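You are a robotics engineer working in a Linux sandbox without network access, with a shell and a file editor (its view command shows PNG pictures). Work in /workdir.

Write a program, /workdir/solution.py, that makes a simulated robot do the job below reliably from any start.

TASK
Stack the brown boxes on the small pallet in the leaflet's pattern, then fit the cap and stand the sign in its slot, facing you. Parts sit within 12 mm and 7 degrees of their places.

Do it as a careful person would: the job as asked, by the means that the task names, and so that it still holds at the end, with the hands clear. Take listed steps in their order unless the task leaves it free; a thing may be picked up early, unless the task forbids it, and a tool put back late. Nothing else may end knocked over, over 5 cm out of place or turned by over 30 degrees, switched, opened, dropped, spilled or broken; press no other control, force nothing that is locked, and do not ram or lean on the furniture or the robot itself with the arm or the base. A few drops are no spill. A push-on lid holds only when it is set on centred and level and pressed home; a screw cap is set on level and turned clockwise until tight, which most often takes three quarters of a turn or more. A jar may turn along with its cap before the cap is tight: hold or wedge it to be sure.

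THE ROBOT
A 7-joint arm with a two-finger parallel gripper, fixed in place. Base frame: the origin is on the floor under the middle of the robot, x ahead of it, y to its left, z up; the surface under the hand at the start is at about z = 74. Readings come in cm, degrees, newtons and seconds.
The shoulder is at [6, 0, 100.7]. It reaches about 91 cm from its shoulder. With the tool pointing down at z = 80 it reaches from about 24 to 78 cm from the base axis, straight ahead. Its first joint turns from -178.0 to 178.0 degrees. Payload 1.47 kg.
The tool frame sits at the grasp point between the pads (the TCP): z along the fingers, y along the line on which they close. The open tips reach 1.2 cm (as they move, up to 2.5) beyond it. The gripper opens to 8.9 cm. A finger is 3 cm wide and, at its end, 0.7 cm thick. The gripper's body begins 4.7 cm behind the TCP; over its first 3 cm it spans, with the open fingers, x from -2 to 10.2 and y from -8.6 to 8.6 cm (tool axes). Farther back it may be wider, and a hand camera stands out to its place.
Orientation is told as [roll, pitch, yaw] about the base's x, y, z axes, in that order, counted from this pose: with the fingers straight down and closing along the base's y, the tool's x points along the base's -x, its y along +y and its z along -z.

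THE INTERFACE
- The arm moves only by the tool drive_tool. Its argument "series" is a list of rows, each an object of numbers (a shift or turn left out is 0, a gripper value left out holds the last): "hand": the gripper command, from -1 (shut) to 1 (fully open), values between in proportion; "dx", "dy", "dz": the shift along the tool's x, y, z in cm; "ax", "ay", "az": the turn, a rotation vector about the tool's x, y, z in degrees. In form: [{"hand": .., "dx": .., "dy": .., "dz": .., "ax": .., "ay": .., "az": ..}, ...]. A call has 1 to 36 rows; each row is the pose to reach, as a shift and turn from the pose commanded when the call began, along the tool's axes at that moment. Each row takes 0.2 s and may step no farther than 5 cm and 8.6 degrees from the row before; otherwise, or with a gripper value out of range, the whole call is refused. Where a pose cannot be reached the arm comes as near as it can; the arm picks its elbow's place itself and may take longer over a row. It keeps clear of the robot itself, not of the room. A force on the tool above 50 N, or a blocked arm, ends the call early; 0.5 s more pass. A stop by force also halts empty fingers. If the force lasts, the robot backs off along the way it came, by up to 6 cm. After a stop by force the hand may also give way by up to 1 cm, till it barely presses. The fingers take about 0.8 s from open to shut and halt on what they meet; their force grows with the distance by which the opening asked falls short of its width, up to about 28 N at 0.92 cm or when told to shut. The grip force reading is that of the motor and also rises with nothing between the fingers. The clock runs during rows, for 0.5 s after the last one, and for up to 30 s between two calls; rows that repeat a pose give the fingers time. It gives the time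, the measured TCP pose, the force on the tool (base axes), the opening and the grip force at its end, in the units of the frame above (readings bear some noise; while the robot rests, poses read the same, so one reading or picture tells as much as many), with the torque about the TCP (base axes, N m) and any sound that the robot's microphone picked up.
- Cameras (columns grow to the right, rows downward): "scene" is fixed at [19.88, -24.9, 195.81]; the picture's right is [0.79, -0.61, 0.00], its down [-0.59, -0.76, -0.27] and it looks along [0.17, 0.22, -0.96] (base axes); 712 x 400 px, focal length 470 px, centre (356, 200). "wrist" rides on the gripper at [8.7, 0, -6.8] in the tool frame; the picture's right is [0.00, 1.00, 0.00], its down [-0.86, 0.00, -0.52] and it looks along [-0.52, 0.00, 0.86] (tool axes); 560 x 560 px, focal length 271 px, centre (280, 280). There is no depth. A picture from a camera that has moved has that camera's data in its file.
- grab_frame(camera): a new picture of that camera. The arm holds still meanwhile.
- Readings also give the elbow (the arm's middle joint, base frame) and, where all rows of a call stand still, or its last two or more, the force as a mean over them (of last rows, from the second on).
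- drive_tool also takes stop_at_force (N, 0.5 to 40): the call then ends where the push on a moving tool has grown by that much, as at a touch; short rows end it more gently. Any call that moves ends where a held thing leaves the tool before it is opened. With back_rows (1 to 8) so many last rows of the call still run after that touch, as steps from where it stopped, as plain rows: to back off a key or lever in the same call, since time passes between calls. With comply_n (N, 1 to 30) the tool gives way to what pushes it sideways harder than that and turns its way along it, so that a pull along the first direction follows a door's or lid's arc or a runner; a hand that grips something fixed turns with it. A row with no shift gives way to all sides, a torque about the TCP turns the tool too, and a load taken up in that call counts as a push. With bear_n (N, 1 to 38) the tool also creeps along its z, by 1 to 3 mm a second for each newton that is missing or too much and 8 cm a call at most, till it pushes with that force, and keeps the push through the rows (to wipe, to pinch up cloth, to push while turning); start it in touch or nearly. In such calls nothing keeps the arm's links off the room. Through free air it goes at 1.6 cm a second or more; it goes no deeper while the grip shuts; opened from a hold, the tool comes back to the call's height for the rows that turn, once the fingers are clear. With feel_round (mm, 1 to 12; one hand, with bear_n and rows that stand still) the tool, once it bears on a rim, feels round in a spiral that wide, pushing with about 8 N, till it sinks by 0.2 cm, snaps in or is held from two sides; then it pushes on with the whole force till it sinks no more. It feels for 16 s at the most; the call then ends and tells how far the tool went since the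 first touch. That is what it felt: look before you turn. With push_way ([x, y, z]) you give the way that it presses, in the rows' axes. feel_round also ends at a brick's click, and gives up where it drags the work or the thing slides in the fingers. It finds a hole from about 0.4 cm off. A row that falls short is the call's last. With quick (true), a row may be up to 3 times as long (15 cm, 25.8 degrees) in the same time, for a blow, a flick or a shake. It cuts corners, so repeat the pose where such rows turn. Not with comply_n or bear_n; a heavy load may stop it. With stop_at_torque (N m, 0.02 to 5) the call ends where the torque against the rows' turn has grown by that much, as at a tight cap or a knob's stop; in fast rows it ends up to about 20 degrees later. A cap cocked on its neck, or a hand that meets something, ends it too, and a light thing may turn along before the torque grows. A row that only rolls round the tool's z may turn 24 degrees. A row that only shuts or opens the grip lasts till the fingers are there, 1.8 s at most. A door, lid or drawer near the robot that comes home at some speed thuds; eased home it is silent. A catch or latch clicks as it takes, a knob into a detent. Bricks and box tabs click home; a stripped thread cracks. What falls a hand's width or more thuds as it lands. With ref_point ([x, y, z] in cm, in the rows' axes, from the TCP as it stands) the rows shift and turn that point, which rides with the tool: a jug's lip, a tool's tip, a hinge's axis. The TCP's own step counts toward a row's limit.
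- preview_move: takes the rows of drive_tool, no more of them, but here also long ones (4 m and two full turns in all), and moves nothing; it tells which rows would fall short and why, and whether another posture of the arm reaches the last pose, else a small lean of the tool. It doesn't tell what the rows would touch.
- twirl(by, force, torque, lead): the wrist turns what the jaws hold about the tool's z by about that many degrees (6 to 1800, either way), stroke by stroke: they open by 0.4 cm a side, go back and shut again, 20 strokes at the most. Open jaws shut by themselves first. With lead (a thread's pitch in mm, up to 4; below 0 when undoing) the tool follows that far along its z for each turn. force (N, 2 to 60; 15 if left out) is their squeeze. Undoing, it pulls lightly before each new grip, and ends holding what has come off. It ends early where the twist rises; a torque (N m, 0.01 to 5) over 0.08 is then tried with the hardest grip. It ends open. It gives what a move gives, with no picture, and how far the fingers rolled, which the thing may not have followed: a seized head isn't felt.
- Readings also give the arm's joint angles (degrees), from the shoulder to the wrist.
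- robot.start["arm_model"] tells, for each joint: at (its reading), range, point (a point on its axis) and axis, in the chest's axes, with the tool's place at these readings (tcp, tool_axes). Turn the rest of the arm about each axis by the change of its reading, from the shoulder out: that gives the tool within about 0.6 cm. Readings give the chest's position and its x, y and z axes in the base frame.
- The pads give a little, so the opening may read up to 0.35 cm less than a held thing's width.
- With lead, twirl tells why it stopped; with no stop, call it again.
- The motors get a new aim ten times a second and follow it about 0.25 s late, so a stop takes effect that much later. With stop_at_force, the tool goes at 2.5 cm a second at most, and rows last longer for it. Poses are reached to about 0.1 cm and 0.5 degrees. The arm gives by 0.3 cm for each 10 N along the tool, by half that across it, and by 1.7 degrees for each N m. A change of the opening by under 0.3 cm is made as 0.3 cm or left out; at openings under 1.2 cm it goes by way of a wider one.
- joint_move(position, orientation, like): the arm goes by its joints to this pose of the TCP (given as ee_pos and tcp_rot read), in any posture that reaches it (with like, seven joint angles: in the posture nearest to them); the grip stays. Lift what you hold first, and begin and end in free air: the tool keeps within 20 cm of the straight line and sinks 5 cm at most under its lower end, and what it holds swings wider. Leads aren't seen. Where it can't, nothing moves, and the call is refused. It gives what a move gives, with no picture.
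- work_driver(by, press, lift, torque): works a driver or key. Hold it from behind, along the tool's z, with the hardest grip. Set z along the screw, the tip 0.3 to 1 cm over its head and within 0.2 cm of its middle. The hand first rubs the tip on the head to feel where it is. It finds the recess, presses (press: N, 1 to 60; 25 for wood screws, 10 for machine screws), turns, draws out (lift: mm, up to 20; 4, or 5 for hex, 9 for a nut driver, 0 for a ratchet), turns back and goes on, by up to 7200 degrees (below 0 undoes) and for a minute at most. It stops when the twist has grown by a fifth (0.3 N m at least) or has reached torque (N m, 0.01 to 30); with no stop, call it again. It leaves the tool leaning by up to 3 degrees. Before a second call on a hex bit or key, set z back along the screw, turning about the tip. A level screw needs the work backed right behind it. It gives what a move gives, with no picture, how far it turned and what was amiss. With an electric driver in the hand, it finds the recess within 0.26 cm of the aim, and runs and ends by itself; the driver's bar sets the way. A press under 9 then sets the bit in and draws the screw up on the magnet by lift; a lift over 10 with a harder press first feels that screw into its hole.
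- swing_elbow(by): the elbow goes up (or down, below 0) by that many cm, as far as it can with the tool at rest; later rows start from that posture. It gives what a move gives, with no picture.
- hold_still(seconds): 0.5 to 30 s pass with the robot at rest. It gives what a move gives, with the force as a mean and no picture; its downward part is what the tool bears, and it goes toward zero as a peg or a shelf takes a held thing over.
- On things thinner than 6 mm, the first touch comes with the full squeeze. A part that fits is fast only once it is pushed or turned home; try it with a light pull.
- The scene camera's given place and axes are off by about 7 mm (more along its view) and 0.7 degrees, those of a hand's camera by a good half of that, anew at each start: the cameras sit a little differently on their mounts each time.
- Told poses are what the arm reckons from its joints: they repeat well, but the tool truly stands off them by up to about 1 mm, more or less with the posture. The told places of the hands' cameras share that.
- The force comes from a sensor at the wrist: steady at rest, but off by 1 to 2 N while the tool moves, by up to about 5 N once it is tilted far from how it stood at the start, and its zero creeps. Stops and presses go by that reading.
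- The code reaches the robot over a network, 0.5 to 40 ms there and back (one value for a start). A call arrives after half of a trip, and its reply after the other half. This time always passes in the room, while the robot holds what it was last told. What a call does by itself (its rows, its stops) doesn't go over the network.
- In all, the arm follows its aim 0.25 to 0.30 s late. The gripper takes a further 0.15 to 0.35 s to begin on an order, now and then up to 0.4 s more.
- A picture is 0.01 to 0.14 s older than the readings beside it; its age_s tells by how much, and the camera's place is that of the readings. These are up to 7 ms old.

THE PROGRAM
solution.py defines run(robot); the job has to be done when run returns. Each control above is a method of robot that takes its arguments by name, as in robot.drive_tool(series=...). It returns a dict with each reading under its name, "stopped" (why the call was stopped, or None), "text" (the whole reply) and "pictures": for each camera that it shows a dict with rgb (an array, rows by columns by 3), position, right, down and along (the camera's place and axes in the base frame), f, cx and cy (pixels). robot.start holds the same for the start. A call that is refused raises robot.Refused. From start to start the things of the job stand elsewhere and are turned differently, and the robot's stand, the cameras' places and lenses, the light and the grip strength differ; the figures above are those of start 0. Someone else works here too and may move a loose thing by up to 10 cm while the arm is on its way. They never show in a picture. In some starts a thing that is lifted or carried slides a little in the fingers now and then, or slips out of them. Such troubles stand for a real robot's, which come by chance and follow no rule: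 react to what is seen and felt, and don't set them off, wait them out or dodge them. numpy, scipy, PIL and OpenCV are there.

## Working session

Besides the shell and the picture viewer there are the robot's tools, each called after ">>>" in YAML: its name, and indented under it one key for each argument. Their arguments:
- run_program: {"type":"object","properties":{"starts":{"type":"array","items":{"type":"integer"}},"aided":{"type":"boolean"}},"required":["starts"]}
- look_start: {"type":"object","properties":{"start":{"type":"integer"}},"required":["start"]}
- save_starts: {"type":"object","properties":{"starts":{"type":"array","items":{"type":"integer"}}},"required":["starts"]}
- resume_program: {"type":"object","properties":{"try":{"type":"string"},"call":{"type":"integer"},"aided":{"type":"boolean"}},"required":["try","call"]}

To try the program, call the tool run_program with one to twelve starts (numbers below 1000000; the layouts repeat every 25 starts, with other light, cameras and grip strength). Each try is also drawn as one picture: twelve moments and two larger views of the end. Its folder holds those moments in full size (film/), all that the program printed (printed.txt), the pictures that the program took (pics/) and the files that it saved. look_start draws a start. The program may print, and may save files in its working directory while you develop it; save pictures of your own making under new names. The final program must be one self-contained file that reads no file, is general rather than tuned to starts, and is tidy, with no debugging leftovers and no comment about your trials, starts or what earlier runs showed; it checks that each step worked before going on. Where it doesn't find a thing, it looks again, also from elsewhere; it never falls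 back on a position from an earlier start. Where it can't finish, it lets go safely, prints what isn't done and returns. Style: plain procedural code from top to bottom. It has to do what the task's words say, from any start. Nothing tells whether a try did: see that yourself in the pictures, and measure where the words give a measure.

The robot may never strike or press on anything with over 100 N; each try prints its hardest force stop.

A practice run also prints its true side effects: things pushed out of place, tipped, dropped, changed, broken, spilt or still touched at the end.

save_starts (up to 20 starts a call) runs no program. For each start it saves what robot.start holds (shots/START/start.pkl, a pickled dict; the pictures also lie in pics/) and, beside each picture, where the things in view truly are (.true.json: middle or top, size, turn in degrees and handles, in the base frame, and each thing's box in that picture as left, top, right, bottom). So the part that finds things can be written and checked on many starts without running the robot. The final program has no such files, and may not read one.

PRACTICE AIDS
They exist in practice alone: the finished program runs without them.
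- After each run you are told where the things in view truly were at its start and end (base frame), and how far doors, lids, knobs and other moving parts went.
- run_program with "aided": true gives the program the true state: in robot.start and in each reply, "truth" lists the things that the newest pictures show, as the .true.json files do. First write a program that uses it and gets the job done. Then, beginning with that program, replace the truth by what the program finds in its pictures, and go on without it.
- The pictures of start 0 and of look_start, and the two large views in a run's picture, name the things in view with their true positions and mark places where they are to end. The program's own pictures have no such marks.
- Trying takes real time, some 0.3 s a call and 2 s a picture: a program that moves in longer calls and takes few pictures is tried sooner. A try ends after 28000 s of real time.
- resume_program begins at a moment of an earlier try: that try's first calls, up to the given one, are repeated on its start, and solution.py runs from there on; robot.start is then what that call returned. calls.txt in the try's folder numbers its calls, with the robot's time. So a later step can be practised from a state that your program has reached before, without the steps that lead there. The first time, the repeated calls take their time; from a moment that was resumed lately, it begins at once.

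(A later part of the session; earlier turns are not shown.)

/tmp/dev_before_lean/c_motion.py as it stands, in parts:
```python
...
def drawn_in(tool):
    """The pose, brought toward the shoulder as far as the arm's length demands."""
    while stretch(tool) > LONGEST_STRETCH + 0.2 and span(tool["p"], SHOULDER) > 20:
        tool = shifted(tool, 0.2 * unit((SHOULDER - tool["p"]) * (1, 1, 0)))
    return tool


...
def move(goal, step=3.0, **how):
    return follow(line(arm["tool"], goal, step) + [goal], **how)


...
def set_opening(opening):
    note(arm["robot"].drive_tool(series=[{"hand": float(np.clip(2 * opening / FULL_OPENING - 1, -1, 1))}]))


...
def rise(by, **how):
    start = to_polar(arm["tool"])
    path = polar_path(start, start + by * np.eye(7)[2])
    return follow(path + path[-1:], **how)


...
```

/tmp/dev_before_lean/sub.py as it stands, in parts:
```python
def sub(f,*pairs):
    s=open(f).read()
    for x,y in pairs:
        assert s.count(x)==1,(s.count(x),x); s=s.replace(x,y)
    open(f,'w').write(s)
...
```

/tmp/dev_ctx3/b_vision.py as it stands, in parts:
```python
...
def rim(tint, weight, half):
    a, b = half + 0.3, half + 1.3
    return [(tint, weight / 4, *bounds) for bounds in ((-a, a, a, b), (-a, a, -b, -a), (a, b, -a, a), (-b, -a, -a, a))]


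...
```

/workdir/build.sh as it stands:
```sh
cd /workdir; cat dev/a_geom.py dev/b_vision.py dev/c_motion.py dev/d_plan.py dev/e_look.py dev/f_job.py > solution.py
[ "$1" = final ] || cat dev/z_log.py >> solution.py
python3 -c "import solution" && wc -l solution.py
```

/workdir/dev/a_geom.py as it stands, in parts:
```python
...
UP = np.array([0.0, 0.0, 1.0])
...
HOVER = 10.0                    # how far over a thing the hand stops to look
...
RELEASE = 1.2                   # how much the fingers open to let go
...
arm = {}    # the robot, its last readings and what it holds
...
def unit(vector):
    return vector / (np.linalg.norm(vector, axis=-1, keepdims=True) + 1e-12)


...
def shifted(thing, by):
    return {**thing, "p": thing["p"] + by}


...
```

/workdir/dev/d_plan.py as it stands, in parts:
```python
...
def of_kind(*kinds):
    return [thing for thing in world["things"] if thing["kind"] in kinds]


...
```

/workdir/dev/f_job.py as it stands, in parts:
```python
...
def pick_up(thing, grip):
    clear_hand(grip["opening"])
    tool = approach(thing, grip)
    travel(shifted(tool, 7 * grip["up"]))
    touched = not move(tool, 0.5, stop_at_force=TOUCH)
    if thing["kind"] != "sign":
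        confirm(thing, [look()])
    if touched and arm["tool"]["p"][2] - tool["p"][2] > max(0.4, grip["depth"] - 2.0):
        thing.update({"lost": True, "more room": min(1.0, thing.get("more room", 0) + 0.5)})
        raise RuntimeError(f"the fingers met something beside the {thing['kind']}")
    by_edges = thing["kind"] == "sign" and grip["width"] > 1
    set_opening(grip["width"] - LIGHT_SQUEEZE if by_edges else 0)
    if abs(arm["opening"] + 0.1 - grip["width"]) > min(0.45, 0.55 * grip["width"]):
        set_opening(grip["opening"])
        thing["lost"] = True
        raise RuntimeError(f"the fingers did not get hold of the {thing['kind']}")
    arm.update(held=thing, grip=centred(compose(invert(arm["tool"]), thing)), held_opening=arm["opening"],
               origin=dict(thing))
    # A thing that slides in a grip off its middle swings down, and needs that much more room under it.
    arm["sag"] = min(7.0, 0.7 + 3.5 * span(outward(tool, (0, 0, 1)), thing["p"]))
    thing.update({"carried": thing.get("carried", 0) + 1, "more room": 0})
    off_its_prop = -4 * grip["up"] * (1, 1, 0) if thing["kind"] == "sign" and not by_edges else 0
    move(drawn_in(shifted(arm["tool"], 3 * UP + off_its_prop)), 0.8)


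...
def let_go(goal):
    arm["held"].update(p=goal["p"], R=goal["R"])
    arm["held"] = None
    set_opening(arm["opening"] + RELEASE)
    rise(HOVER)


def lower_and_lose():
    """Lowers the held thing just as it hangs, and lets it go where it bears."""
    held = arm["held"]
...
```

```bash
cd /workdir && cat dev/a_geom.py dev/c_motion.py dev/e_look.py
```

```text
"""Builds the display pallet: three pinwheel layers of boxes, then the cap, then the sign.

Everything is found and measured with the wrist camera, by fitting the things' shapes to its pictures.
The main loop does one step of the first thing that is not yet in its place, so whatever has been
moved or has slipped is looked for and taken up again.

Lengths are in cm, angles in degrees and forces in N, in the base frame unless said otherwise.
A pose is a dict with a place "p" and axes "R"; a thing is a pose with a "kind".
"""
from itertools import islice, product

import cv2
import numpy as np
from scipy.spatial.transform import Rotation

# The leaflet's layers from the bottom up, each with the side (+1: right) that its front box is shifted to.
LAYERS = [("bell", 1), ("lamp", -1), ("pad", 1)]
BOX_GAP = 0.2

# The things' measures.
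TABLE = 74.0
TABLE_FRICTION = 0.55
BOX_HEIGHT = {"bell": 5.2, "lamp": 4.2, "pad": 3.2}
STRIPE = (5.47, 1.0)    # half sizes of the coloured stripe on a box's top
BAND = (0.075, 0.41)    # the coloured band round a box, in shares of its height from the top
PALLET_HEIGHT = 3.0
SLAT_PITCH = 3.915
SLAT_GAPS = SLAT_PITCH * np.arange(-1.5, 2)
CAP_HEIGHT = 2.4
CAP_PLATE = 0.2         # the thickness of the cap's top
RIDGE_HEIGHT = 2.25     # the ridge on the cap that has the slot
SLOT = ((-3.15, -0.26, RIDGE_HEIGHT), (3.15, 0.26, RIDGE_HEIGHT))
SIGN_HEIGHT = 8.2
SIGN_TOP = 8.6          # over the table, while the sign is in its holder
LEAFLET_LEAN = 28.0

# The shapes, as blocks (low corner, high corner) in each thing's own axes.
SHAPES = {kind: [((-5.5, -2.5, -h / 2), (5.5, 2.5, h / 2))] for kind, h in BOX_HEIGHT.items()}
SHAPES["pallet"] = [((-half, -half, -PALLET_HEIGHT), (half, half, top)) for half, top in ((9.5, 0), (10.4, -1.6))]
SHAPES["cap"] = [((-8.75, -8.75, -CAP_HEIGHT), (8.75, 8.75, 0)), ((-4.65, -1.25, 0), (4.65, 1.25, RIDGE_HEIGHT))]
SHAPES["sign"] = [((-6.5, -0.2, -6.0), (6.5, 0.2, 0)), ((-3.0, -0.2, -SIGN_HEIGHT), (3.0, 0.2, -6.0))]
SHAPES["holder"] = [((-4.1, -2.2, 0), (4.1, 2.2, 0.5)), ((-4.1, -1.1, 0), (4.1, 1.1, 2.4))]
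SHAPES["leaflet"] = [((-21, 0, 0), (21, 0.3, 29.7)), ((-21, 0.3, 8), (21, 9, 24))]

# The stances that a box can rest in, as rotation vectors.
UPRIGHT = [(0, 0, 0)]
ON_END = [(0, 90, 0), (0, -90, 0)]
LYING = [(90, 0, 0), (-90, 0, 0), (180, 0, 0)]

# Colours against the cardboard's brown, as logs: brightness, red over green, blue over green.
TINTS = {"brown": (0, 0, 0), "bell": (-0.25, 0.08, 0.4), "lamp": (-0.3, -0.53, -0.08), "pad": (-0.15, 0.3, -0.22),
         "table": (-0.2, -0.4, 0.1), "grey": (0.3, -0.17, 0.18), "yellow": (0, -0.1, -0.5), "blue": (0, -0.4, 0.42)}

# The robot.
SHOULDER = np.array([6.0, 0.0, 100.7])
FINGERS_DOWN = np.diag([1.0, -1.0, -1.0])
TOLD_MOUNT = {"p": np.array([8.65, 0.0, -6.82]),
              "R": Rotation.from_euler("zy", [90, -31.11], degrees=True).as_matrix()}
FULL_OPENING = 8.9
HAND_LENGTH = 24.7      # from the wrist to the TCP
LONGEST_STRETCH = 64.2  # from the shoulder to the wrist

# The way of working.
UP = np.array([0.0, 0.0, 1.0])
ALL_OVER = ((40.0, 0.0), 95.0)  # middle and radius of the area that is searched
HOVER = 10.0                    # how far over a thing the hand stops to look
TOUCH = 4.0                     # the force that counts as a touch
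RELEASE = 1.2                   # how much the fingers open to let go
LIGHT_SQUEEZE = 0.2             # how much less than its width the fingers close to on the sign's edges
SIGN_LEAN = 34.0                # how a fallen sign is leant on the stack, to be taken by its faces again
MOST_STEPS = 90

arm = {}    # the robot, its last readings and what it holds
world = {}  # the calibration and the things that have been found


# ---------------------------------------------------------------- geometry

def turn(axis, degrees):
    return Rotation.from_euler(axis, degrees, degrees=True).as_matrix()


def spin(vector):
    return Rotation.from_rotvec(vector, degrees=True).as_matrix()


def spin_of(axes):
    return Rotation.from_matrix(axes).as_rotvec(degrees=True)


def wrap(angle, period=360.0):
    return (angle + period / 2) % period - period / 2


def bearing(vector):
    return np.degrees(np.arctan2(vector[1], vector[0]))


def unit(vector):
    return vector / (np.linalg.norm(vector, axis=-1, keepdims=True) + 1e-12)


def span(a, b):
    """The level distance between two places."""
    return float(np.hypot(a[0] - b[0], a[1] - b[1]))


def angle_between(a, b):
    return float(np.degrees(np.arccos(np.clip(unit(a) @ unit(b), -1, 1))))


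def swing(a, b):
    """The shortest turn from direction a to direction b, as a rotation vector."""
    return unit(np.cross(a, b)) * angle_between(a, b)


def pose(place, axes, **more):
    return {"p": np.array(place, float), "R": np.array(axes, float), **more}


def shifted(thing, by):
    return {**thing, "p": thing["p"] + by}


def compose(frame, thing):
    return {**thing, "p": frame["p"] + frame["R"] @ thing["p"], "R": frame["R"] @ thing["R"]}


def invert(frame):
    return pose(-frame["R"].T @ frame["p"], frame["R"].T)


def outward(frame, points):
    return frame["p"] + np.asarray(points, float) @ frame["R"].T


def inward(frame, points):
    return (np.asarray(points, float) - frame["p"]) @ frame["R"]


def blocks(frame, shape=None):
    """A shape at a pose, as a list of (middle, axes, half sizes)."""
    return [(outward(frame, np.add(low, high) / 2), frame["R"], np.abs(np.subtract(high, low)) / 2)
            for low, high in shape or SHAPES[frame["kind"]]]


def all_blocks(things):
    return [block for thing in things for block in blocks(thing)]


def table_blocks():
    return [(np.array([0, 0, TABLE - 5]), np.eye(3), np.array([150, 150, 5]))]


def corners(solid):
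    signs = np.array([(x, y, z) for x in (-1, 1) for y in (-1, 1) for z in (-1, 1)])
    return np.vstack([middle + (signs * half) @ axes.T for middle, axes, half in solid])


def clearance(first, second):
    """A lower bound on the distance between two lists of blocks; below 0 where they overlap."""
    if not first or not second:
        return np.inf
    (pa, ra, ha), (pb, rb, hb) = ([np.array(column) for column in zip(*solid)] for solid in (first, second))
    rough = (np.linalg.norm(pa[:, None] - pb, axis=2)
             - np.linalg.norm(ha, axis=1)[:, None] - np.linalg.norm(hb, axis=1))
    i, j = np.nonzero(rough < 5)
    if len(i) == 0:
        return 5.0
    a, b = ra[i].transpose(0, 2, 1), rb[j].transpose(0, 2, 1)
    axes = np.concatenate([a, b, unit(np.cross(a[:, :, None], b[:, None]).reshape(-1, 9, 3) + 1e-6)], axis=1)
    apart = np.abs(axes @ (pa[i] - pb[j])[:, :, None])
    apart -= np.abs(axes @ ra[i]) @ ha[i][:, :, None] + np.abs(axes @ rb[j]) @ hb[j][:, :, None]
    return min(5.0, float(apart.max(axis=1).min()))


def hidden(eye, points, solid, margin=0.0):
    """Which of the points lie behind one of the blocks, seen from the eye."""
    behind = np.zeros(len(points), bool)
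    for middle, axes, half in solid:
        start = (eye - middle) @ axes
        rays = (points - eye) @ axes + 1e-9
        one, other = (-half - margin - start) / rays, (half + margin - start) / rays
        enter, leave = np.minimum(one, other).max(axis=1), np.maximum(one, other).min(axis=1)
        behind |= (enter < leave) & (enter > 0) & (enter < 1)
    return behind


def tip_length(opening):
    """How far the finger tips stand beyond the TCP; they swing forward as they close."""
    return float(np.sqrt(5.5 ** 2 - (opening / 2 - 0.9) ** 2) - 3.0)


def finger_blocks(tool, opening):
    tip, y = tip_length(opening), opening / 2
    return blocks(tool, [((-1.55, side * y, tip - 3.0), (1.55, side * (y + 0.85), tip)) for side in (-1, 1)])


def palm_blocks(tool, opening):
    tip, y = tip_length(opening), opening / 2
    shape = [((-3.8, -6.0, -15.0), (3.8, 6.0, -7.3)), ((-2.0, -5.5, -8.0), (2.0, 5.5, -4.6))]
    for side in (-1, 1):
        shape.append(((-1.6, side * y, tip - 5.0), (1.6, side * (y + 2.0), tip - 3.0)))
        shape.append(((-2.0, side * y, -10.0), (2.0, side * max(y + 4.2, 6.6), tip - 5.0)))
    return blocks(tool, shape)


# ---------------------------------------------------------------- the arm's shape and reach

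def hand_axes(heading, tilt=0.0):
    """Fingers down with the camera toward the heading; a tilt points the fingers that way."""
    return turn("z", heading) @ turn("y", -tilt) @ FINGERS_DOWN


def wrist_place(tool):
    along = tool["R"][:, 2]
    flange = tool["p"] - HAND_LENGTH * along - SHOULDER
    return SHOULDER + flange - 7.6 * unit(flange - along * (flange @ along))


def stretch(tool):
    return float(np.linalg.norm(wrist_place(tool) - SHOULDER))


def to_polar(tool):
    """A tool pose as seen from the shoulder: azimuth, radius, height, roll of the wrist and lean."""
    azimuth = bearing(tool["p"] - SHOULDER)
    axes = turn("z", -azimuth) @ tool["R"]
    lean = swing(-UP, axes[:, 2])
    return np.r_[azimuth, span(tool["p"], SHOULDER), tool["p"][2], bearing(spin(-lean) @ axes[:, 0]), lean]


def from_polar(polar):
    azimuth, radius, height, roll = polar[:4]
    place = SHOULDER + turn("z", azimuth) @ (radius, 0, height - SHOULDER[2])
    return pose(place, turn("z", azimuth) @ spin(polar[4:]) @ hand_axes(roll))


def forearm_of(tool):
    """The forearm's pose with the elbow up: at the wrist, its x pointing from the elbow to there."""
    wrist = wrist_place(tool)
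    length = np.clip(stretch(tool), 10, 64.8)
    slope = np.arcsin(unit(wrist - SHOULDER)[2]) - np.arccos(min(1, (length ** 2 + 347) / (70.24 * length)))
    return pose(wrist, turn("z", bearing(wrist - SHOULDER)) @ turn("y", -np.degrees(slope)))


def reachable(tool):
    return 16 < stretch(tool) < LONGEST_STRETCH and tool["R"][2, 2] < -0.5 and abs(to_polar(tool)[3]) < 150


def wrung(tool):
    """Whether a steep lean folds the arm right up, or wrings the wrist round."""
    _, sideways, bent = tool["R"][:, 2] @ forearm_of(tool)["R"] @ turn("y", 12.7)
    return tool["R"][2, 2] > -0.9 and (stretch(tool) < 26 or abs(sideways) > max(0.15, -1.5 * bent))


def drawn_in(tool):
    """The pose, brought toward the shoulder as far as the arm's length demands."""
    while stretch(tool) > LONGEST_STRETCH + 0.2 and span(tool["p"], SHOULDER) > 20:
        tool = shifted(tool, 0.2 * unit((SHOULDER - tool["p"]) * (1, 1, 0)))
    return tool


def arm_blocks(tool, opening):
    """The hand without its finger tips, the forearm, the camera and the wrist."""
    return (palm_blocks(tool, opening) + blocks(forearm_of(tool), [((-35, -8, -5), (5, 8, 5))])
            + blocks(tool, [((6, -2.4, -11), (11.5, 2.4, -4.6)), ((0, -2, -16), (10, 2, -8)),
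                            ((-4.8, -4.8, -30), (4.8, 4.8, -15))]))


def room_for(tool, opening, solid):
    """How much more room than they need the fingers and the arm have at a pose."""
    return min(clearance(finger_blocks(tool, opening), solid) - 0.2, clearance(arm_blocks(tool, opening), solid) - 0.5)


def others(this):
    """All the known things but this one, which may be a moved copy or None."""
    return [thing for thing in world["things"] if thing["name"] != (this or {}).get("name") and not thing.get("lost")]


def obstacles(this):
    return all_blocks(others(this)) + table_blocks()


# ---------------------------------------------------------------- moving

def note(reply):
    """Keeps a reply's readings; raises where the held thing has left the fingers."""
    arm["tool"] = pose(reply["ee_pos"] + arm["offset"], turn("xyz", reply["tcp_rot"]) @ np.diag([-1.0, 1, -1]))
    arm.update(opening=reply["grip_width"], joints=reply["joint angles"], stopped=reply["stopped"])
    held = arm["held"]
    if held:
        held.update(compose(arm["tool"], arm["grip"]))
        if arm["opening"] < arm["held_opening"] / 2 or "left the tool" in (arm["stopped"] or ""):
            arm["held"] = None
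            held["lost"] = True
            raise RuntimeError(f"the {held['kind']} slipped out of the fingers")


def look():
    view = make_view(arm["robot"].grab_frame(camera="wrist")["pictures"]["wrist"], arm["opening"])
    arm["offset"] = arm["offset"] + 0.3 * (view["tool"]["p"] - arm["tool"]["p"])
    arm["tool"] = view["tool"]
    return view


def follow(path, **how):
    """Drives the tool through a list of poses; False where the robot stopped on the way or fell short."""
    base = arm["tool"]
    while path:
        rows = []
        for goal in path[:36]:
            step = compose(invert(base), goal)
            twist = spin_of(step["R"])
            if rows and np.linalg.norm(twist) > 165:
                break
            rows.append(dict(zip(("dx", "dy", "dz", "ax", "ay", "az"), np.r_[step["p"], twist].tolist())))
        note(arm["robot"].drive_tool(series=rows, **how))
        base, path = path[len(rows) - 1], path[len(rows):]
        left = compose(invert(base), arm["tool"])
        if arm["stopped"] or np.linalg.norm(left["p"]) > 1.2 or np.linalg.norm(spin_of(left["R"])) > 4:
            return False
    return True


def line(start, goal, step=3.0):
    twist = spin_of(goal["R"] @ start["R"].T)
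    count = int(max(np.linalg.norm(goal["p"] - start["p"]) / step, np.linalg.norm(twist) / 7)) + 1
    return [nudged(start, np.r_[goal["p"] - start["p"], twist] * (i + 1) / count) for i in range(count)]


def move(goal, step=3.0, **how):
    return follow(line(arm["tool"], goal, step) + [goal], **how)


def settle(goal, within=0.05):
    """Takes up what a move has left of the way."""
    for _ in range(3):
        if np.linalg.norm(outward(goal, (0, 0, 5)) - outward(arm["tool"], (0, 0, 5))) > within:
            move(goal, stop_at_force=6)


def set_opening(opening):
    note(arm["robot"].drive_tool(series=[{"hand": float(np.clip(2 * opening / FULL_OPENING - 1, -1, 1))}]))


def joint_move(goal):
    azimuth, radius, _, roll = to_polar(goal)[:4]
    angles = Rotation.from_matrix(goal["R"] @ np.diag([-1.0, 1, -1])).as_euler("xyz", degrees=True)
    try:
        note(arm["robot"].joint_move(position=goal["p"].tolist(), orientation=angles.tolist(),
                                     like=[float(a) for a in (azimuth, radius - 50, 0, 170 - radius, 0, 60, -roll)]))
    except arm["robot"].Refused:
        return False
    return not arm["stopped"]


def polar_path(start, end):
    change = end - start
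    length = np.hypot(np.radians(change[0]) * max(start[1], end[1]), np.hypot(change[1], change[2]))
    twist = max(abs(change[0] + change[3]), abs(change[0])) + np.linalg.norm(change[4:])
    twist += abs(change[0]) * np.radians(max(np.linalg.norm(start[4:]), np.linalg.norm(end[4:]))) * (abs(change[3]) > 5)
    count = int(max(length / 4.0, twist / 7.5)) + 1
    return [drawn_in(from_polar(start + change * (i + 1) / count)) for i in range(count)]


def route(goal):
    """A path up, round the shoulder at the least height that clears everything, and down to the goal."""
    solid = obstacles(arm["held"])
    start, end = to_polar(arm["tool"]), to_polar(goal)

    def free(tool):
        moving = finger_blocks(tool, arm["opening"]) + arm_blocks(tool, arm["opening"])
        if arm["held"]:
            moving += all_blocks(shifted(compose(tool, arm["grip"]), -by * UP) for by in np.linspace(0, arm["sag"], 3))
        return clearance(moving, solid) > 1.8

    high_start, high_end = start.copy(), end.copy()
    for height in max(start[2], end[2]) + np.arange(0, 30, 1.5):
        high_start[2] = high_end[2] = height
        across = polar_path(high_start, high_end)
        if all(free(tool) for tool in [drawn_in(from_polar(high_start))] + across):
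            break
    else:
        raise RuntimeError("there is no free way for the arm")
    up, down = polar_path(start, high_start), polar_path(high_end, end)
    return up + up[-1:] + across + across[-1:] + down + down[-1:]


def rise(by, **how):
    start = to_polar(arm["tool"])
    path = polar_path(start, start + by * np.eye(7)[2])
    return follow(path + path[-1:], **how)


def lookout(azimuth, radius, tilt=30.0):
    return pose(SHOULDER + turn("z", azimuth) @ (radius, 0, 11), hand_axes(azimuth, tilt))


def twisted():
    return abs(arm["joints"][2]) > 60 or abs(arm["joints"][4]) > 80


def untwist():
    """Brings the arm into its plain posture, elbow up, high over the table."""
    rise(max(1.0, SHOULDER[2] - arm["tool"]["p"][2]))
    azimuth = to_polar(arm["tool"])[0]
    goals = [lookout(azimuth + aside, radius, 10) for radius, aside in product((48, 38, 58), (0, 25, -25, 50, -50))]
    if not any(joint_move(goal) for goal in goals):
        note(arm["robot"].swing_elbow(by=15))


def travel(goal):
    if not follow(route(goal)):
        untwist()
        if not follow(route(goal)):
            raise RuntimeError("the arm did not get to its goal")


def viewpoint(target, roll=0.0, tilt=25.0, distance=27.0):
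    """A pose from which the wrist camera has the target a little above the middle of its picture."""
    axes = hand_axes(bearing(target - SHOULDER) + roll, tilt)
    tool = pose(target - axes @ outward(TOLD_MOUNT, (0, -0.25 * distance, distance)), axes)
    out = unit((target - SHOULDER) * (1, 1, 0))
    cramped = 24 - (outward(tool, (0, 0, -HAND_LENGTH)) - SHOULDER) @ out
    return drawn_in(shifted(tool, max(0, cramped) * out))


def look_from(tool):
    """Takes a picture from a pose, or from as much higher as it takes to keep clear of things."""
    while room_for(drawn_in(tool), arm["opening"], obstacles(arm["held"])) < 1.5:
        tool = shifted(tool, UP)
    travel(tool)
    return look()


def look_beside(tool, by):
    return [look_from(shifted(tool, side * by * tool["R"][:, 1])) for side in (-1, 1)]


def clear_hand(opening):
    """Sets the opening of the empty hand, lifting it first where it is among things."""
    if room_for(arm["tool"], FULL_OPENING, obstacles(None)) < 2.5:
        rise(6)
    set_opening(opening)


# ---------------------------------------------------------------- looking round

def look_round(azimuths, radius):
    side = 1 if to_polar(arm["tool"])[0] > 0 else -1
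    return [look_from(lookout(side * azimuth, radius)) for azimuth in azimuths]


def find_all(views, least):
    """The pallet, the cap and the boxes, as far as the views show them."""
    things = [thing for thing in (find_pallet(views, *ALL_OVER, least), find_cap(views, *ALL_OVER)) if thing]
    return things + [box for kind in BOX_HEIGHT for box in find_boxes(kind, views, *ALL_OVER, things, least)[:4]]


def remember(things):
    world["things"] = [{**thing, "name": i} for i, thing in enumerate(things) if thing]


def calibrate_on_pallet(views):
    """Calibrates the wrist camera by looking at the pallet from three sides; gives those views if they then agree."""
    calibrate(find_all(views, 0.35), views, (1.2, 0.8, 0.4))
    remember(find_all(views, 0.35))
    if not of_kind("pallet"):
        return []
    pallet = of_kind("pallet")[0]
    close = [look_from(viewpoint(pallet["p"], roll, tilt)) for roll, tilt in ((-120, 0), (0, 25), (120, 10))]
    for _ in range(3):
        calibrate(world["things"], views + close, (1.8, 1.8, 1.2, 0.8, 0.4, 0.2))
        if all(miss(fit(pallet, [view], others(pallet), reaches=(1.8, 0.8, 0.3)), pallet) < 0.25 for view in close):
            return close
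    return []


def survey():
    """Finds everything on the table, looking round again from elsewhere while something is missing."""
    set_opening(FULL_OPENING)
    untwist()
    views = []
    for widest, count, radius in ((72, 7, 48), (88, 6, 58), (80, 5, 38)):
        views += look_round(np.linspace(widest, -widest, count), radius)
        balance_colours(views)
        close = calibrate_on_pallet(views)
        if not close:
            continue
        things = find_all(views, 0.55)
        calibrate(things, views + close, (0.3, 0.2))
        sign = find_sign(views, *ALL_OVER, things) or find_sign(views + close, *ALL_OVER, things)
        if sign and len(things) == 2 + 4 * len(LAYERS):
            things += [sign, pose(sign["p"] - SIGN_TOP * UP, sign["R"], kind="holder")]
            world["outline"] = find_table(views, things)
            remember(things + [find_leaflet(views, things[0])])
            return
    raise RuntimeError("not all of the things were found")


def refind(thing, views):
    """Brings a thing's pose up to date; False, and the thing is lost, where it is not about where it was."""
    seen, least = None, 0.55 - 0.1 * min(2, thing.get("false alarms", 0))
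    for shifts in ((0,), (0.7, -0.7), (2, -2, 3.5, -3.5, 5, -5)):
        guesses = [shifted(thing, by * thing["R"][:, 0] * (1, 1, 0)) for by in shifts]
        to_beat = seen["score"] + 0.04 * shifts[0] if seen else least
        if to_beat < 0.97:
            seen = best_of(guesses, views, others(thing), to_beat) or seen
    thing.update(seen or {"lost": True})
    return seen is not None


def look_about(middle, stances, distance):
    clear_hand(FULL_OPENING)
    return [look_from(viewpoint(middle, roll, tilt, distance)) for roll, tilt in stances]


def recheck(middle, radius, views, sought=None):
    """Measures anew what stood uncovered about a place."""
    things = [thing for thing in of_kind("cap", *BOX_HEIGHT) if thing is not sought]
    for thing in things:
        covered = any(lies_over(other, thing) for other in things if other is not thing)
        if span(thing["p"], middle) < radius and not covered and not thing.get("lost"):
            refind(thing, views)


def look_over(middle):
    recheck(middle, 13, look_about(middle, ((-40, 15), (40, 15)), 26))


def find_upright(thing, views, middle, radius):
    """A lost thing that stands the right way up, on the table or on a level of the stack."""
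    rest, pallet = others(thing), of_kind("pallet")[0]["p"]
    floors = np.cumsum([PALLET_HEIGHT, *BOX_HEIGHT.values()])
    if thing["kind"] == "sign":
        found = [find_sign(views, middle, radius, rest),
                 find_sign(views, pallet, 20, rest, floors[-1] + CAP_PLATE + SIGN_HEIGHT)]
    elif thing["kind"] == "cap":
        found = [find_cap(views, middle, radius, rest), find_cap(views, pallet, 20, rest, floors[-1] + CAP_PLATE)]
    else:
        found = find_boxes(thing["kind"], views, middle, radius, rest)
        for floor in floors:
            found += find_boxes(thing["kind"], views, pallet, 20, rest, floor=floor)
    return max(filter(None, found), key=lambda guess: guess["score"], default=None)


def find_anyhow(thing, views, middle, radius):
    upright = find_upright(thing, views, middle, radius)
    if upright and upright["score"] > 0.88:
        return upright
    both = filter(None, (upright, find_tumbled(thing["kind"], views, middle, radius, others(thing))))
    return max(both, key=lambda guess: guess["score"] + 0.05 * (guess is upright), default=None)


def search(thing):
    """Looks for a lost thing, first about where it was, then all over the table."""
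    middle = np.r_[thing["p"][:2], TABLE + 4]
    for _ in range(3):
        views = look_about(middle, ((-90, -12), (0, 15), (0, 40), (90, -12)), 34)
        recheck(middle, 18, views, thing)
        found = find_anyhow(thing, views, middle, 24)
        if found and span(found["p"], middle) < 11:
            if miss(found, thing) < 0.7:
                thing["false alarms"] = thing.get("false alarms", 0) + 1
            thing.update(found, lost=False)
            return True
        found = found or find_anyhow(thing, look_round(np.linspace(85, -85, 9), 48), *ALL_OVER)
        if not found:
            break
        middle = found["p"]
    return False
```

```bash
cd /workdir && cat rows.sh; cat body.py; cat dev/mkresume.py; ls runs/ | tail -5; cat runs/023_start13/printed.txt | cut -c1-200 | head -120
```

```text
# rows.sh RUN FROM_REGEX NTH N : raw log lines, condensed
awk -v re="$2" -v k=$3 '$0~re{c++} c>=k{print}' runs/$1/log.txt | grep -v -E '^refind $|^check_grip $' | sed -e "s/{'stop_at_force': /{/; s/stopped in row \([0-9]*\): the force on the tool changed.*/STOP \1/; s/up \[0. 0. 1.\] //; s/s 0.00 e 0.00//; s/drive //; s/ t [0-9.]* / /; s/  */ /g" | cut -c1-170 | head -$4
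def body():
    note(arm['robot'].hold_still(seconds=0.5))
    for i in range(9):
        if not still_to_do(): break
        try: do_next()
        except (RuntimeError, arm['robot'].Refused) as e: print('T',e)
    print(still_to_do())
# usage: mkresume.py RUN PIC BODY.py : builds solution.py that resumes with the state saved at that picture; BODY defines body()
import sys,pickle,base64,re,os
run,pic,body=sys.argv[1],int(sys.argv[2]),sys.argv[3]
if pic<0: pic+=1+len([f for f in os.listdir('runs/'+run) if f.endswith('.pkl')])
d=pickle.load(open(f'runs/{run}/v{pic:03d}.pkl','rb')); b=base64.b64encode(pickle.dumps((d['world'],d['arm'])))
os.system('sh build.sh >/dev/null')
open('solution.py','a').write('\n'+open(body).read()+f'''
def _run(robot):
    import base64
    w,a=_pk.loads(base64.b64decode({b!r})); world.update(w); arm.update(a,robot=robot)
    body()
''')
print('resume at call',re.search(r'# (\d+) pic %d\n'%pic,open(f'runs/{run}/log.txt').read())[1])
021_start2
021_start5
021_start6
022_start13
023_start13
T the sign slipped out of the fingers
['standing the sign']
calls 106 pics 30 cpu 38
```

```bash
cd /workdir && sh rows.sh 023_start13 '^search sign' 2 110; ls runs/023_start13 | head -50; cat dev/tl.py
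```

```text
search sign14 [ 66.48 -13.18 96.22] 147.8 up [-0.01 1. 0.01] s 0.99 e 0.99
 # 24 1 [69.0, -18.33, 98.41] [-0.6, 12.1, 147.7] F [0.5, 0.0, -0.3] w 8.87 [-9 28 -9 81 2 60 16] el 124 
 # 25 19 [64.98, -20.21, 103.78] [0.0, -12.0, 77.6] F [0.4, 0.5, -0.1] w 8.87 [-15 36 -15 57 20 92 75] el 122 
 # 26 pic 7
 # 27 20 [61.3, -12.06, 104.22] [0.1, 14.9, 167.8] F [0.3, 0.4, -0.2] w 8.87 [ -7 5 -6 103 1 57 0] el 129 
 # 28 pic 8
 # 29 10 [51.0, -9.87, 99.46] [0.0, 40.0, 167.8] F [0.6, 0.5, -0.2] w 8.87 [ -9 -23 -4 154 -5 10 4] el 130 
 # 30 pic 9
 # 31 25 [68.03, -6.17, 103.79] [0.3, -11.9, -102.2] F [0.2, 0.3, 0.0] w 8.87 [ 0 34 -2 58 -11 90 -79] el 122 
 # 32 pic 10
search -> sign14 [ 67.57 -14.03 74.13] 158.8 up [-0. 1. 0.01] s 0.98 e 0.99 ERR [-0.01 0.15 -0.1 ] -0 tilt 90
pick_up sign14 [ 67.57 -14.03 74.13] 158.8 up [-0. 1. 0.01] s 0.98 e 0.99 grip [-4.77 2.16 -3. ] [ -5.29 -0.67 -12.15 0. ] open 8.0
 # 33 1 [68.03, -6.17, 103.79] [0.3, -11.9, -102.2] F [0.2, 0.3, 0.0] w 7.99 [ 0 34 -2 58 -11 90 -79] el 122 
 # 34 24 [75.26, -7.41, 88.21] [-0.3, 11.9, 158.6] F [0.1, 0.3, -0.1] w 7.99 [ 3 42 -12 76 6 52 13] el 119 
 # 35 pic 11
 # 36 12 [66.69, -29.8, 86.2] [-0.5, 12.1, 158.8] F [0.7, 0.5, -0.3] w 7.99 [-18 38 -12 85 12 46 -12] el 121 
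 # 37 pic 12
refind -> True sign14 [ 67.59 -14.02 74.13] 158.7 up [-0. 1. 0.01] s 1.00 e 1.00 moved [0.01 0.01 0. ] miss 0.03 ERR [ 0. 0.16 -0.1 ] -0 tilt 90
 # 38 8 [70.93, -18.64, 83.31] [-0.5, 12.1, 158.7] F [0.8, 0.3, 0.1] w 7.99 [ -6 40 -13 86 11 42 -1] el 120 
 # 39 16 {4.0} [71.0, -18.63, 76.28] [-0.5, 12.1, 158.8] F [0.3, 0.4, -0.3] w 7.99 [ -7 48 -11 87 13 35 -2] el 117 
 # 40 1 [71.03, -18.65, 76.37] [-0.4, 12.2, 158.8] F [0.3, -0.6, 1.9] w 5.99 [ -7 47 -11 87 13 35 -2] el 117 
 # 41 5 [71.0, -18.62, 79.3] [-0.5, 12.1, 158.8] F [0.5, 0.2, -0.5] w 5.99 [ -6 44 -12 87 12 38 -2] el 118 
set_down sign14 [48.66 13.52 80.9 ] 0.1 up [-0. 0.56 0.83] s 0.98 e 0.99
 # 42 36 [55.11, 11.56, 104.46] [-27.8, -25.2, -62.2] F [1.0, 0.3, 0.1] w 5.99 [ 21 29 7 68 -28 112 -87] el 124 
 # 43 19 [43.92, 19.11, 90.85] [-57.0, 6.6, -10.3] F [0.8, 0.3, 0.1] w 5.99 [ 28 35 19 89 -34 111 -120] el 122 
 # 44 pic 13
check_grip -> [-0.46 0. 0.29] [0. 0.04 0. ] ERR [ 0.25 -0.13 -0.07] 3 tilt 34
 # 45 4 [43.52, 19.47, 84.28] [-56.5, 6.7, -9.8] F [0.8, 0.4, 0.0] w 5.99 [ 30 40 18 92 -34 104 -116] el 120 
 # 46 9 {4.0} [43.51, 19.39, 80.39] [-56.4, 6.7, -9.8] F [0.9, 0.6, -0.1] w 5.99 [ 30 44 17 92 -35 100 -114] el 118 
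 # 47 2 {6} [43.48, 17.3, 80.26] [-56.5, 6.7, -9.8] F [0.7, 1.0, -0.2] w 5.99 [ 28 42 17 96 -36 98 -114] el 119 
 # 48 12 {4.0} [43.57, 17.42, 79.65] [-56.5, 6.5, -9.9] F [0.6, 0.7, -0.2] w 5.99 [ 28 43 17 96 -36 98 -114] el 119 STOP 7
 # 49 1 [43.57, 17.41, 79.65] [-56.6, 6.5, -9.9] F [0.6, 0.6, -0.1] w 7.16 [ 28 43 17 96 -36 98 -114] el 119 
 # 50 4 [43.59, 17.42, 89.64] [-56.5, 6.5, -9.9] F [0.3, 0.9, -0.1] w 7.16 [ 28 32 18 95 -34 107 -120] el 123 
 # 51 pic 14
refind -> False sign14 [48.66 13.52 80.9 ] 0.1 up [-0. 0.56 0.83] s 1.00 e 1.00 moved [0. 0. 0.] miss 0.00 ERR [ 0.16 -1.98 1.6 ] -7 tilt 68
search sign14 [48.66 13.52 80.9 ] 0.1 up [-0. 0.56 0.83] s 1.00 e 1.00
 # 52 1 [43.6, 17.43, 89.64] [-56.5, 6.5, -9.9] F [0.4, 1.0, 0.1] w 8.87 [ 28 32 18 95 -34 107 -120] el 123 
 # 53 35 [48.92, 10.46, 103.77] [7.8, -12.0, -174.9] F [0.7, 0.8, -0.4] w 8.87 [18 4 -2 99 -5 90 11] el 130 
 # 54 17 [50.95, 6.66, 103.72] [0.2, -11.9, 107.6] F [0.1, 0.9, -0.3] w 8.87 [ 11 -3 -8 108 11 78 72] el 130 
 # 55 pic 15
 # 56 21 [43.67, 11.97, 104.25] [-0.1, 14.7, -162.6] F [0.5, 0.4, 0.0] w 8.87 [ 25 -28 -6 135 -4 58 3] el 129 
 # 57 pic 16
 # 58 10 [44.03, 11.98, 99.54] [0.2, 40.3, -162.1] F [0.5, 0.6, -0.4] w 8.87 [ 21 -39 -5 164 -9 15 6] el 127 
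 # 59 pic 17
 # 60 25 [46.56, 20.34, 103.74] [-0.3, -11.9, -72.3] F [0.6, 0.3, 0.0] w 8.87 [ 41 -3 -8 108 -12 78 -72] el 130 
 # 61 pic 18
search -> sign14 [48.92 13.99 77.35] -173.6 up [ 0.04 -0.93 0.36] s 0.95 e 0.95 ERR [-0.07 -0.02 -0.03] -1 tilt 68
pick_up sign14 [48.92 13.99 77.35] -173.6 up [ 0.04 -0.93 0.36] s 0.95 e 0.95 grip [ 5.13 -2.16 -3. ] [-15.23 -22.89 -3.03 0. ] open 8.0
 # 62 1 [46.56, 20.34, 103.75] [-0.2, -11.9, -72.3] F [0.6, 0.3, 0.0] w 7.96 [ 41 -3 -8 108 -12 78 -72] el 130 
 # 63 25 [42.12, 27.98, 84.08] [21.6, 8.6, -169.2] F [0.1, 0.9, 0.0] w 7.96 [ 49 13 -2 124 -28 53 57] el 128 
 # 64 pic 19
 # 65 15 [44.98, 5.86, 94.79] [21.4, 8.7, -169.1] F [0.6, 0.9, -0.3] w 7.96 [ 33 -17 -13 140 -32 56 30] el 130 
 # 66 pic 20
refind -> True sign14 [48.93 14.01 77.35] -173.3 up [ 0.04 -0.93 0.36] s 0.99 e 1.00 moved [0.01 0.01 0. ] miss 0.05 ERR [-0.08 -0. -0.03] -0 tilt 68
 # 67 12 [43.52, 19.52, 85.08] [21.4, 8.6, -169.1] F [0.8, 0.9, 0.0] w 7.96 [ 39 4 -2 135 -31 48 50] el 130 
 # 68 16 {4.0} [43.55, 16.87, 78.51] [21.6, 9.0, -168.6] F [0.4, 0.7, 0.1] w 7.96 [ 41 10 -9 140 -39 36 56] el 129 
 # 69 1 [43.55, 16.87, 78.51] [21.6, 9.0, -168.6] F [0.5, 0.7, 0.2] w 5.99 [ 41 10 -9 140 -39 36 56] el 129 
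 # 70 5 [43.51, 16.88, 81.45] [21.6, 9.0, -168.6] F [0.6, 0.6, -0.1] w 5.99 [ 41 6 -8 140 -36 40 52] el 129 
set_down sign14 [48.66 13.52 80.9 ] -179.9 up [ 0. -0.56 0.83] s 0.95 e 0.95
 # 71 18 [43.65, 18.96, 91.0] [56.4, 6.7, -169.8] F [0.7, 0.4, 0.3] w 5.99 [ 46 19 5 113 -44 90 62] el 127 
 # 72 pic 21
check_grip -> [ 0.07 -0. 0.03] [0. 0.05 0. ] ERR [-0.03 -0.04 0.08] -0 tilt 33
 # 73 4 [43.53, 18.99, 84.02] [56.6, 7.0, -169.8] F [0.9, 1.0, 0.1] w 5.99 [ 48 26 1 114 -44 83 67] el 125 
 # 74 9 {4.0} [43.5, 18.97, 80.14] [56.7, 7.0, -169.3] F [0.6, 0.7, 0.3] w 5.99 [ 48 31 1 114 -45 80 70] el 123 
 # 75 2 {6} [43.56, 16.95, 79.97] [56.6, 6.5, -169.8] F [0.7, 1.2, 0.0] w 5.99 [ 47 30 0 118 -46 78 70] el 124 
 # 76 12 {4.0} [43.55, 16.96, 79.66] [56.6, 6.5, -169.8] F [1.0, 1.0, 0.1] w 5.99 [ 47 30 0 117 -46 78 70] el 124 STOP 5
 # 77 1 [43.55, 16.97, 79.67] [56.7, 7.0, -169.8] F [0.8, 0.7, 0.0] w 7.16 [ 47 30 0 118 -46 78 71] el 123 
 # 78 4 [43.61, 16.98, 89.66] [56.6, 7.0, -169.8] F [0.8, 0.7, 0.4] w 7.16 [ 47 18 1 118 -45 87 62] el 127 
 # 79 pic 22
refind -> False sign14 [48.66 13.52 80.9 ] -179.9 up [ 0. -0.56 0.83] s 0.99 e 1.00 moved [0. 0. 0.] miss 0.00 ERR [-0.44 -1.98 1.7 ] 0 tilt 67
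search sign14 [48.66 13.52 80.9 ] -179.9 up [ 0. -0.56 0.83] s 0.99 e 1.00
 # 80 1 [43.63, 16.98, 89.65] [56.7, 7.0, -169.8] F [0.6, 0.7, 0.3] w 8.87 [ 47 18 1 118 -45 87 62] el 127 
 # 81 30 [50.93, 6.72, 103.73] [0.1, -12.2, 107.6] F [0.6, 0.7, 0.1] w 8.87 [ 24 -3 -20 108 11 78 73] el 130 
 # 82 pic 23
 # 83 21 [43.56, 11.83, 104.17] [0.1, 14.9, -162.5] F [0.5, 0.7, -0.1] w 8.87 [ 36 -30 -16 136 -10 58 8] el 129 
 # 84 pic 24
 # 85 10 [44.12, 11.98, 99.47] [-0.3, 39.9, -162.3] F [0.7, 0.8, 0.3] w 8.87 [ 28 -39 -14 163 -22 16 15] el 127 
 # 86 pic 25
 # 87 25 [46.52, 20.31, 103.74] [0.2, -11.9, -72.2] F [0.6, 0.6, 0.0] w 8.87 [ 54 -3 -21 109 -13 78 -71] el 130 
 # 88 pic 26
search -> sign14 [48.98 13.94 77.3 ] -0.2 up [0.01 0.93 0.37] s 0.94 e 0.94 ERR [-0.08 -0.05 -0.01] -0 tilt 67
pick_up sign14 [48.98 13.94 77.3 ] -0.2 up [0.01 0.93 0.37] s 0.94 e 0.94 grip [-5.13 2.16 -3. ] [-22.93 -24.87 -2.66 0. ] open 8.0
 # 89 1 [46.52, 20.31, 103.75] [0.2, -11.9, -72.2] F [0.6, 0.3, 0.2] w 7.96 [ 54 -3 -21 109 -13 78 -71] el 130 
 # 90 27 [44.05, 28.54, 83.68] [22.3, 11.9, -175.9] F [0.8, 0.7, 0.1] w 7.96 [ 62 17 -17 120 -25 53 61] el 127 
 # 91 pic 27
 # 92 14 [43.86, 6.5, 94.63] [22.4, 11.9, -175.8] F [0.9, 1.0, 0.0] w 7.96 [ 51 -20 -27 141 -40 61 45] el 130 
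 # 93 pic 28
refind -> True sign14 [48.95 13.97 77.3 ] -0.0 up [0.01 0.93 0.37] s 1.00 e 1.00 moved [-0.03 0.02 0. ] miss 0.07 ERR [-0.13 -0.02 -0.01] -0 tilt 67
 # 94 12 [43.77, 20.11, 84.66] [22.0, 11.5, -175.2] F [0.7, 0.6, 0.1] w 7.96 [ 56 6 -18 133 -31 49 58] el 129 
 # 95 16 {4.0} [43.84, 17.42, 78.11] [22.2, 11.9, -175.6] F [0.6, 1.2, 0.0] w 7.96 [ 57 14 -23 138 -35 36 62] el 128 
 # 96 1 [43.85, 17.56, 78.13] [22.2, 11.9, -175.6] F [0.4, 1.0, 0.2] w 5.99 [ 57 14 -23 138 -35 36 62] el 128 
 # 97 5 [43.87, 17.53, 81.18] [22.5, 11.9, -175.5] F [0.7, 0.6, -0.1] w 5.99 [ 57 9 -23 137 -34 42 60] el 129 
set_down sign14 [48.66 13.52 80.9 ] 0.1 up [-0. 0.56 0.83] s 0.94 e 0.94
 # 98 17 [43.58, 18.89, 90.98] [56.6, 6.7, -170.0] F [0.7, 0.8, 0.4] w 5.99 [ 64 19 -15 114 -40 87 58] el 127 
 # 99 pic 29
check_grip -> [-0.07 0. 0.03] [ 0. 0.05 -0. ] ERR [-0.21 0.08 0.05] 2 tilt 33
 # 100 4 [43.6, 19.03, 84.04] [56.6, 6.7, -170.0] F [0.6, 1.1, 0.3] w 5.99 [ 62 27 -14 115 -39 80 63] el 124 
 # 101 9 {4.0} [43.65, 19.09, 80.15] [56.6, 6.7, -169.5] F [0.8, 0.9, 0.0] w 5.99 [ 61 32 -13 114 -39 76 66] el 123 
 # 102 2 {6} [43.6, 16.97, 80.04] [56.5, 6.7, -170.0] F [0.6, 0.8, 0.3] w 5.99 [ 60 30 -14 118 -40 74 66] el 124 
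 # 103 12 {4.0} [43.58, 16.9, 79.56] [56.6, 6.7, -170.0] F [0.3, 0.8, 0.0] w 5.99 [ 60 31 -14 118 -41 73 67] el 123 STOP 6
 # 104 1 [43.58, 16.9, 79.56] [56.6, 6.7, -170.0] F [0.5, 0.7, 0.0] w 7.16 [ 60 31 -14 118 -41 73 67] el 123 
 # 105 4 [43.63, 16.98, 89.61] [56.5, 6.7, -169.9] F [0.8, 0.6, 0.1] w 7.16 [ 61 18 -14 118 -41 84 60] el 127 
 # 106 pic 30
refind -> False sign14 [48.66 13.52 80.9 ] 0.1 up [-0. 0.56 0.83] s 1.00 e 1.00 moved [0. 0. 0.] miss 0.00 ERR [-0.64 -1.88 1.6 ] -7 tilt 68
calls.txt
film
film.png
log.txt
pics
printed.txt
solution.py
v001.pkl
v002.pkl
v003.pkl
v004.pkl
v005.pkl
v006.pkl
v007.pkl
v008.pkl
v009.pkl
v010.pkl
v011.pkl
v012.pkl
v013.pkl
v014.pkl
v015.pkl
v016.pkl
v017.pkl
v018.pkl
v019.pkl
v020.pkl
v021.pkl
v022.pkl
v023.pkl
v024.pkl
v025.pkl
v026.pkl
v027.pkl
v028.pkl
v029.pkl
v030.pkl
import sys,pickle,time,glob,json
exec(''.join(open('dev/'+f+'.py').read() for f in ('a_geom','b_vision','c_motion','d_plan','e_look','f_job')))
np.set_printoptions(precision=2,suppress=True,linewidth=200)
NM={'bell':'bell box','lamp':'lamp box','pad':'pad box','pallet':'small pallet','cap':'pallet cap','sign':'header sign','leaflet':'leaflet'}
def load(run,n):
    global T
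    d=pickle.load(open(f'runs/{run}/v{n:03d}.pkl','rb')); world.clear(); world.update(d['world']); arm.update(d['arm']); T=d['truth']
    return make_view(d['pic'],d['w'])
def err(t):
    c=[x for x in T or [] if x['name']==NM.get(t['kind'])]
    if not c: return np.full(4,np.nan)
    pts=inward(t,corners(blocks(t))); m=outward(t,(pts.min(0)+pts.max(0))/2)
    x=min(c,key=lambda x:np.linalg.norm(x['centre']-m))
    return np.r_[m-x['centre'],wrap(bearing(t['R'][:,0])-x['yaw'],180)]
def draw(view,t,oth=(),size=640,reach=0.3,pad=25):
    q=project(view,corners(blocks(t))).clip(0,560); c=(q.min(0)+q.max(0))/2; h=(q.max(0)-q.min(0)).max()/2+pad; s=size/(2*h)
    M=np.array([[s,0,-s*(c[0]-h)],[0,s,-s*(c[1]-h)]])
    im=cv2.warpAffine((view['rgb']-8).clip(0,255).astype(np.uint8),M,(size,size),flags=cv2.INTER_CUBIC)
    if reach:
      P,N,Tg,n=edge_matches(t,view,reach,oth)
      for a,b in zip(project(view,P),Tg):
        cv2.circle(im,tuple((M@np.r_[b,1]).round().astype(int).tolist()),2,(0,255,255),-1); cv2.circle(im,tuple((M@np.r_[a,1]).round().astype(int).tolist()),1,(255,0,0),-1)
    return im
def save(ims,cols=2):
    while len(ims)%cols: ims.append(ims[0]*0)
    cv2.imwrite('pics/m.png',np.vstack([np.hstack(ims[i:i+cols]) for i in range(0,len(ims),cols)])[...,::-1])
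```

```bash
cd /workdir && cat dev/sub.py && python3 - <<'E'
import sys; sys.path.insert(0,'dev')
from sub import *
sub('dev/f_job.py',
('''    off_its_prop = -4 * grip["up"] * (1, 1, 0) if thing["kind"] == "sign" and not by_edges else 0
    move(drawn_in(shifted(arm["tool"], 3 * UP + off_its_prop)), 0.8)
''','''    # A fallen sign may lean on the stack, under the cap's rim.
    fallen_sign = thing["kind"] == "sign" and thing["R"][2, 2] < 0.97
    away = 3.5 * unit((thing["p"] - of_kind("pallet")[0]["p"]) * (1, 1, 0)) if fallen_sign else 0
    move(drawn_in(shifted(arm["tool"], 3 * UP + away)), 0.8)
'''),
('''    set_opening(arm["opening"] + RELEASE)
    rise(HOVER)
''','''    set_opening(arm["opening"] + RELEASE)
    one_finger_under = abs(arm["tool"]["R"][2, 1]) > 0.5
    if one_finger_under:
        move(shifted(arm["tool"], -3 * arm["tool"]["R"][:, 2]), 0.5)
    rise(HOVER)
'''))
E
python3 dev/mkresume.py 021_start13 130 body.py
```

```text
def sub(f,*pairs):
    s=open(f).read()
    for x,y in pairs:
        assert s.count(x)==1,(s.count(x),x); s=s.replace(x,y)
    open(f,'w').write(s)
def fn(f,name,new):
    import re
    s=open(f).read(); i=s.index('\ndef '+name+'(')+1; m=re.search(r'\n\n\n(?=\S|$)',s[i:]); j=i+m.start() if m else len(s)
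    open(f,'w').write(s[:i]+new.strip('\n')+s[j:] if new else s[:i]+s[j+3:])
resume at call 446
```

>>> resume_program:
  try: "021_start13"
  call: 446
  aided: true

```text
start 13: the program ran to its end; ended at 1190 s after 119 calls; force stops 0; side effects: none; picture: runs/024_start13/film.png
truly, at the start (base frame, cm): bell box middle [45.3, 22.6, 76.6], turned -161.0 degrees; bell box middle [67.2, 42.7, 76.6], turned 180.0 degrees; bell box middle [41.3, -19.5, 76.6], turned 9.0 degrees; bell box middle [46.7, 57.8, 76.6], turned 159.0 degrees; lamp box middle [38.2, 6.4, 76.1], turned -79.0 degrees; lamp box middle [41.9, 40.3, 76.1], turned 4.0 degrees; lamp box middle [41.1, -10.4, 76.1], turned -13.0 degrees; lamp box middle [44.6, -44.1, 76.1], turned -91.0 degrees; pad box middle [40.7, 31.1, 75.6], turned -2.0 degrees; pad box middle [70.3, 30.4, 75.6], turned 131.0 degrees; pad box middle [60.6, 54.4, 75.6], turned 67.0 degrees; pad box middle [38.9, -31.2, 75.6], turned -4.0 degrees; pallet cap middle [62.9, -20.8, 76.3], turned -82.0 degrees; header sign middle [59.0, -35.5, 78.5], turned 0.0 degrees; small pallet middle [55.0, 5.0, 75.5], turned -90.0 degrees
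truly, at the end (base frame, cm): bell box middle [52.6, 10.6, 79.6], turned -180.0 degrees; bell box middle [49.5, 2.5, 79.6], turned 90.0 degrees; lamp box middle [49.5, 7.6, 84.3], turned 90.0 degrees; lamp box middle [52.5, -0.6, 84.3], turned 0.0 degrees; lamp box middle [57.7, 10.6, 84.3], turned 0.0 degrees; pad box middle [52.5, 10.6, 88.0], turned 0.0 degrees; pallet cap middle [55.2, 5.1, 89.7], turned 90.0 degrees; header sign middle [48.7, 17.4, 75.9], turned 180.0 degrees; small pallet middle [55.0, 5.0, 75.5], turned -90.0 degrees
['standing the sign']
calls 119 pics 32 cpu 44
```

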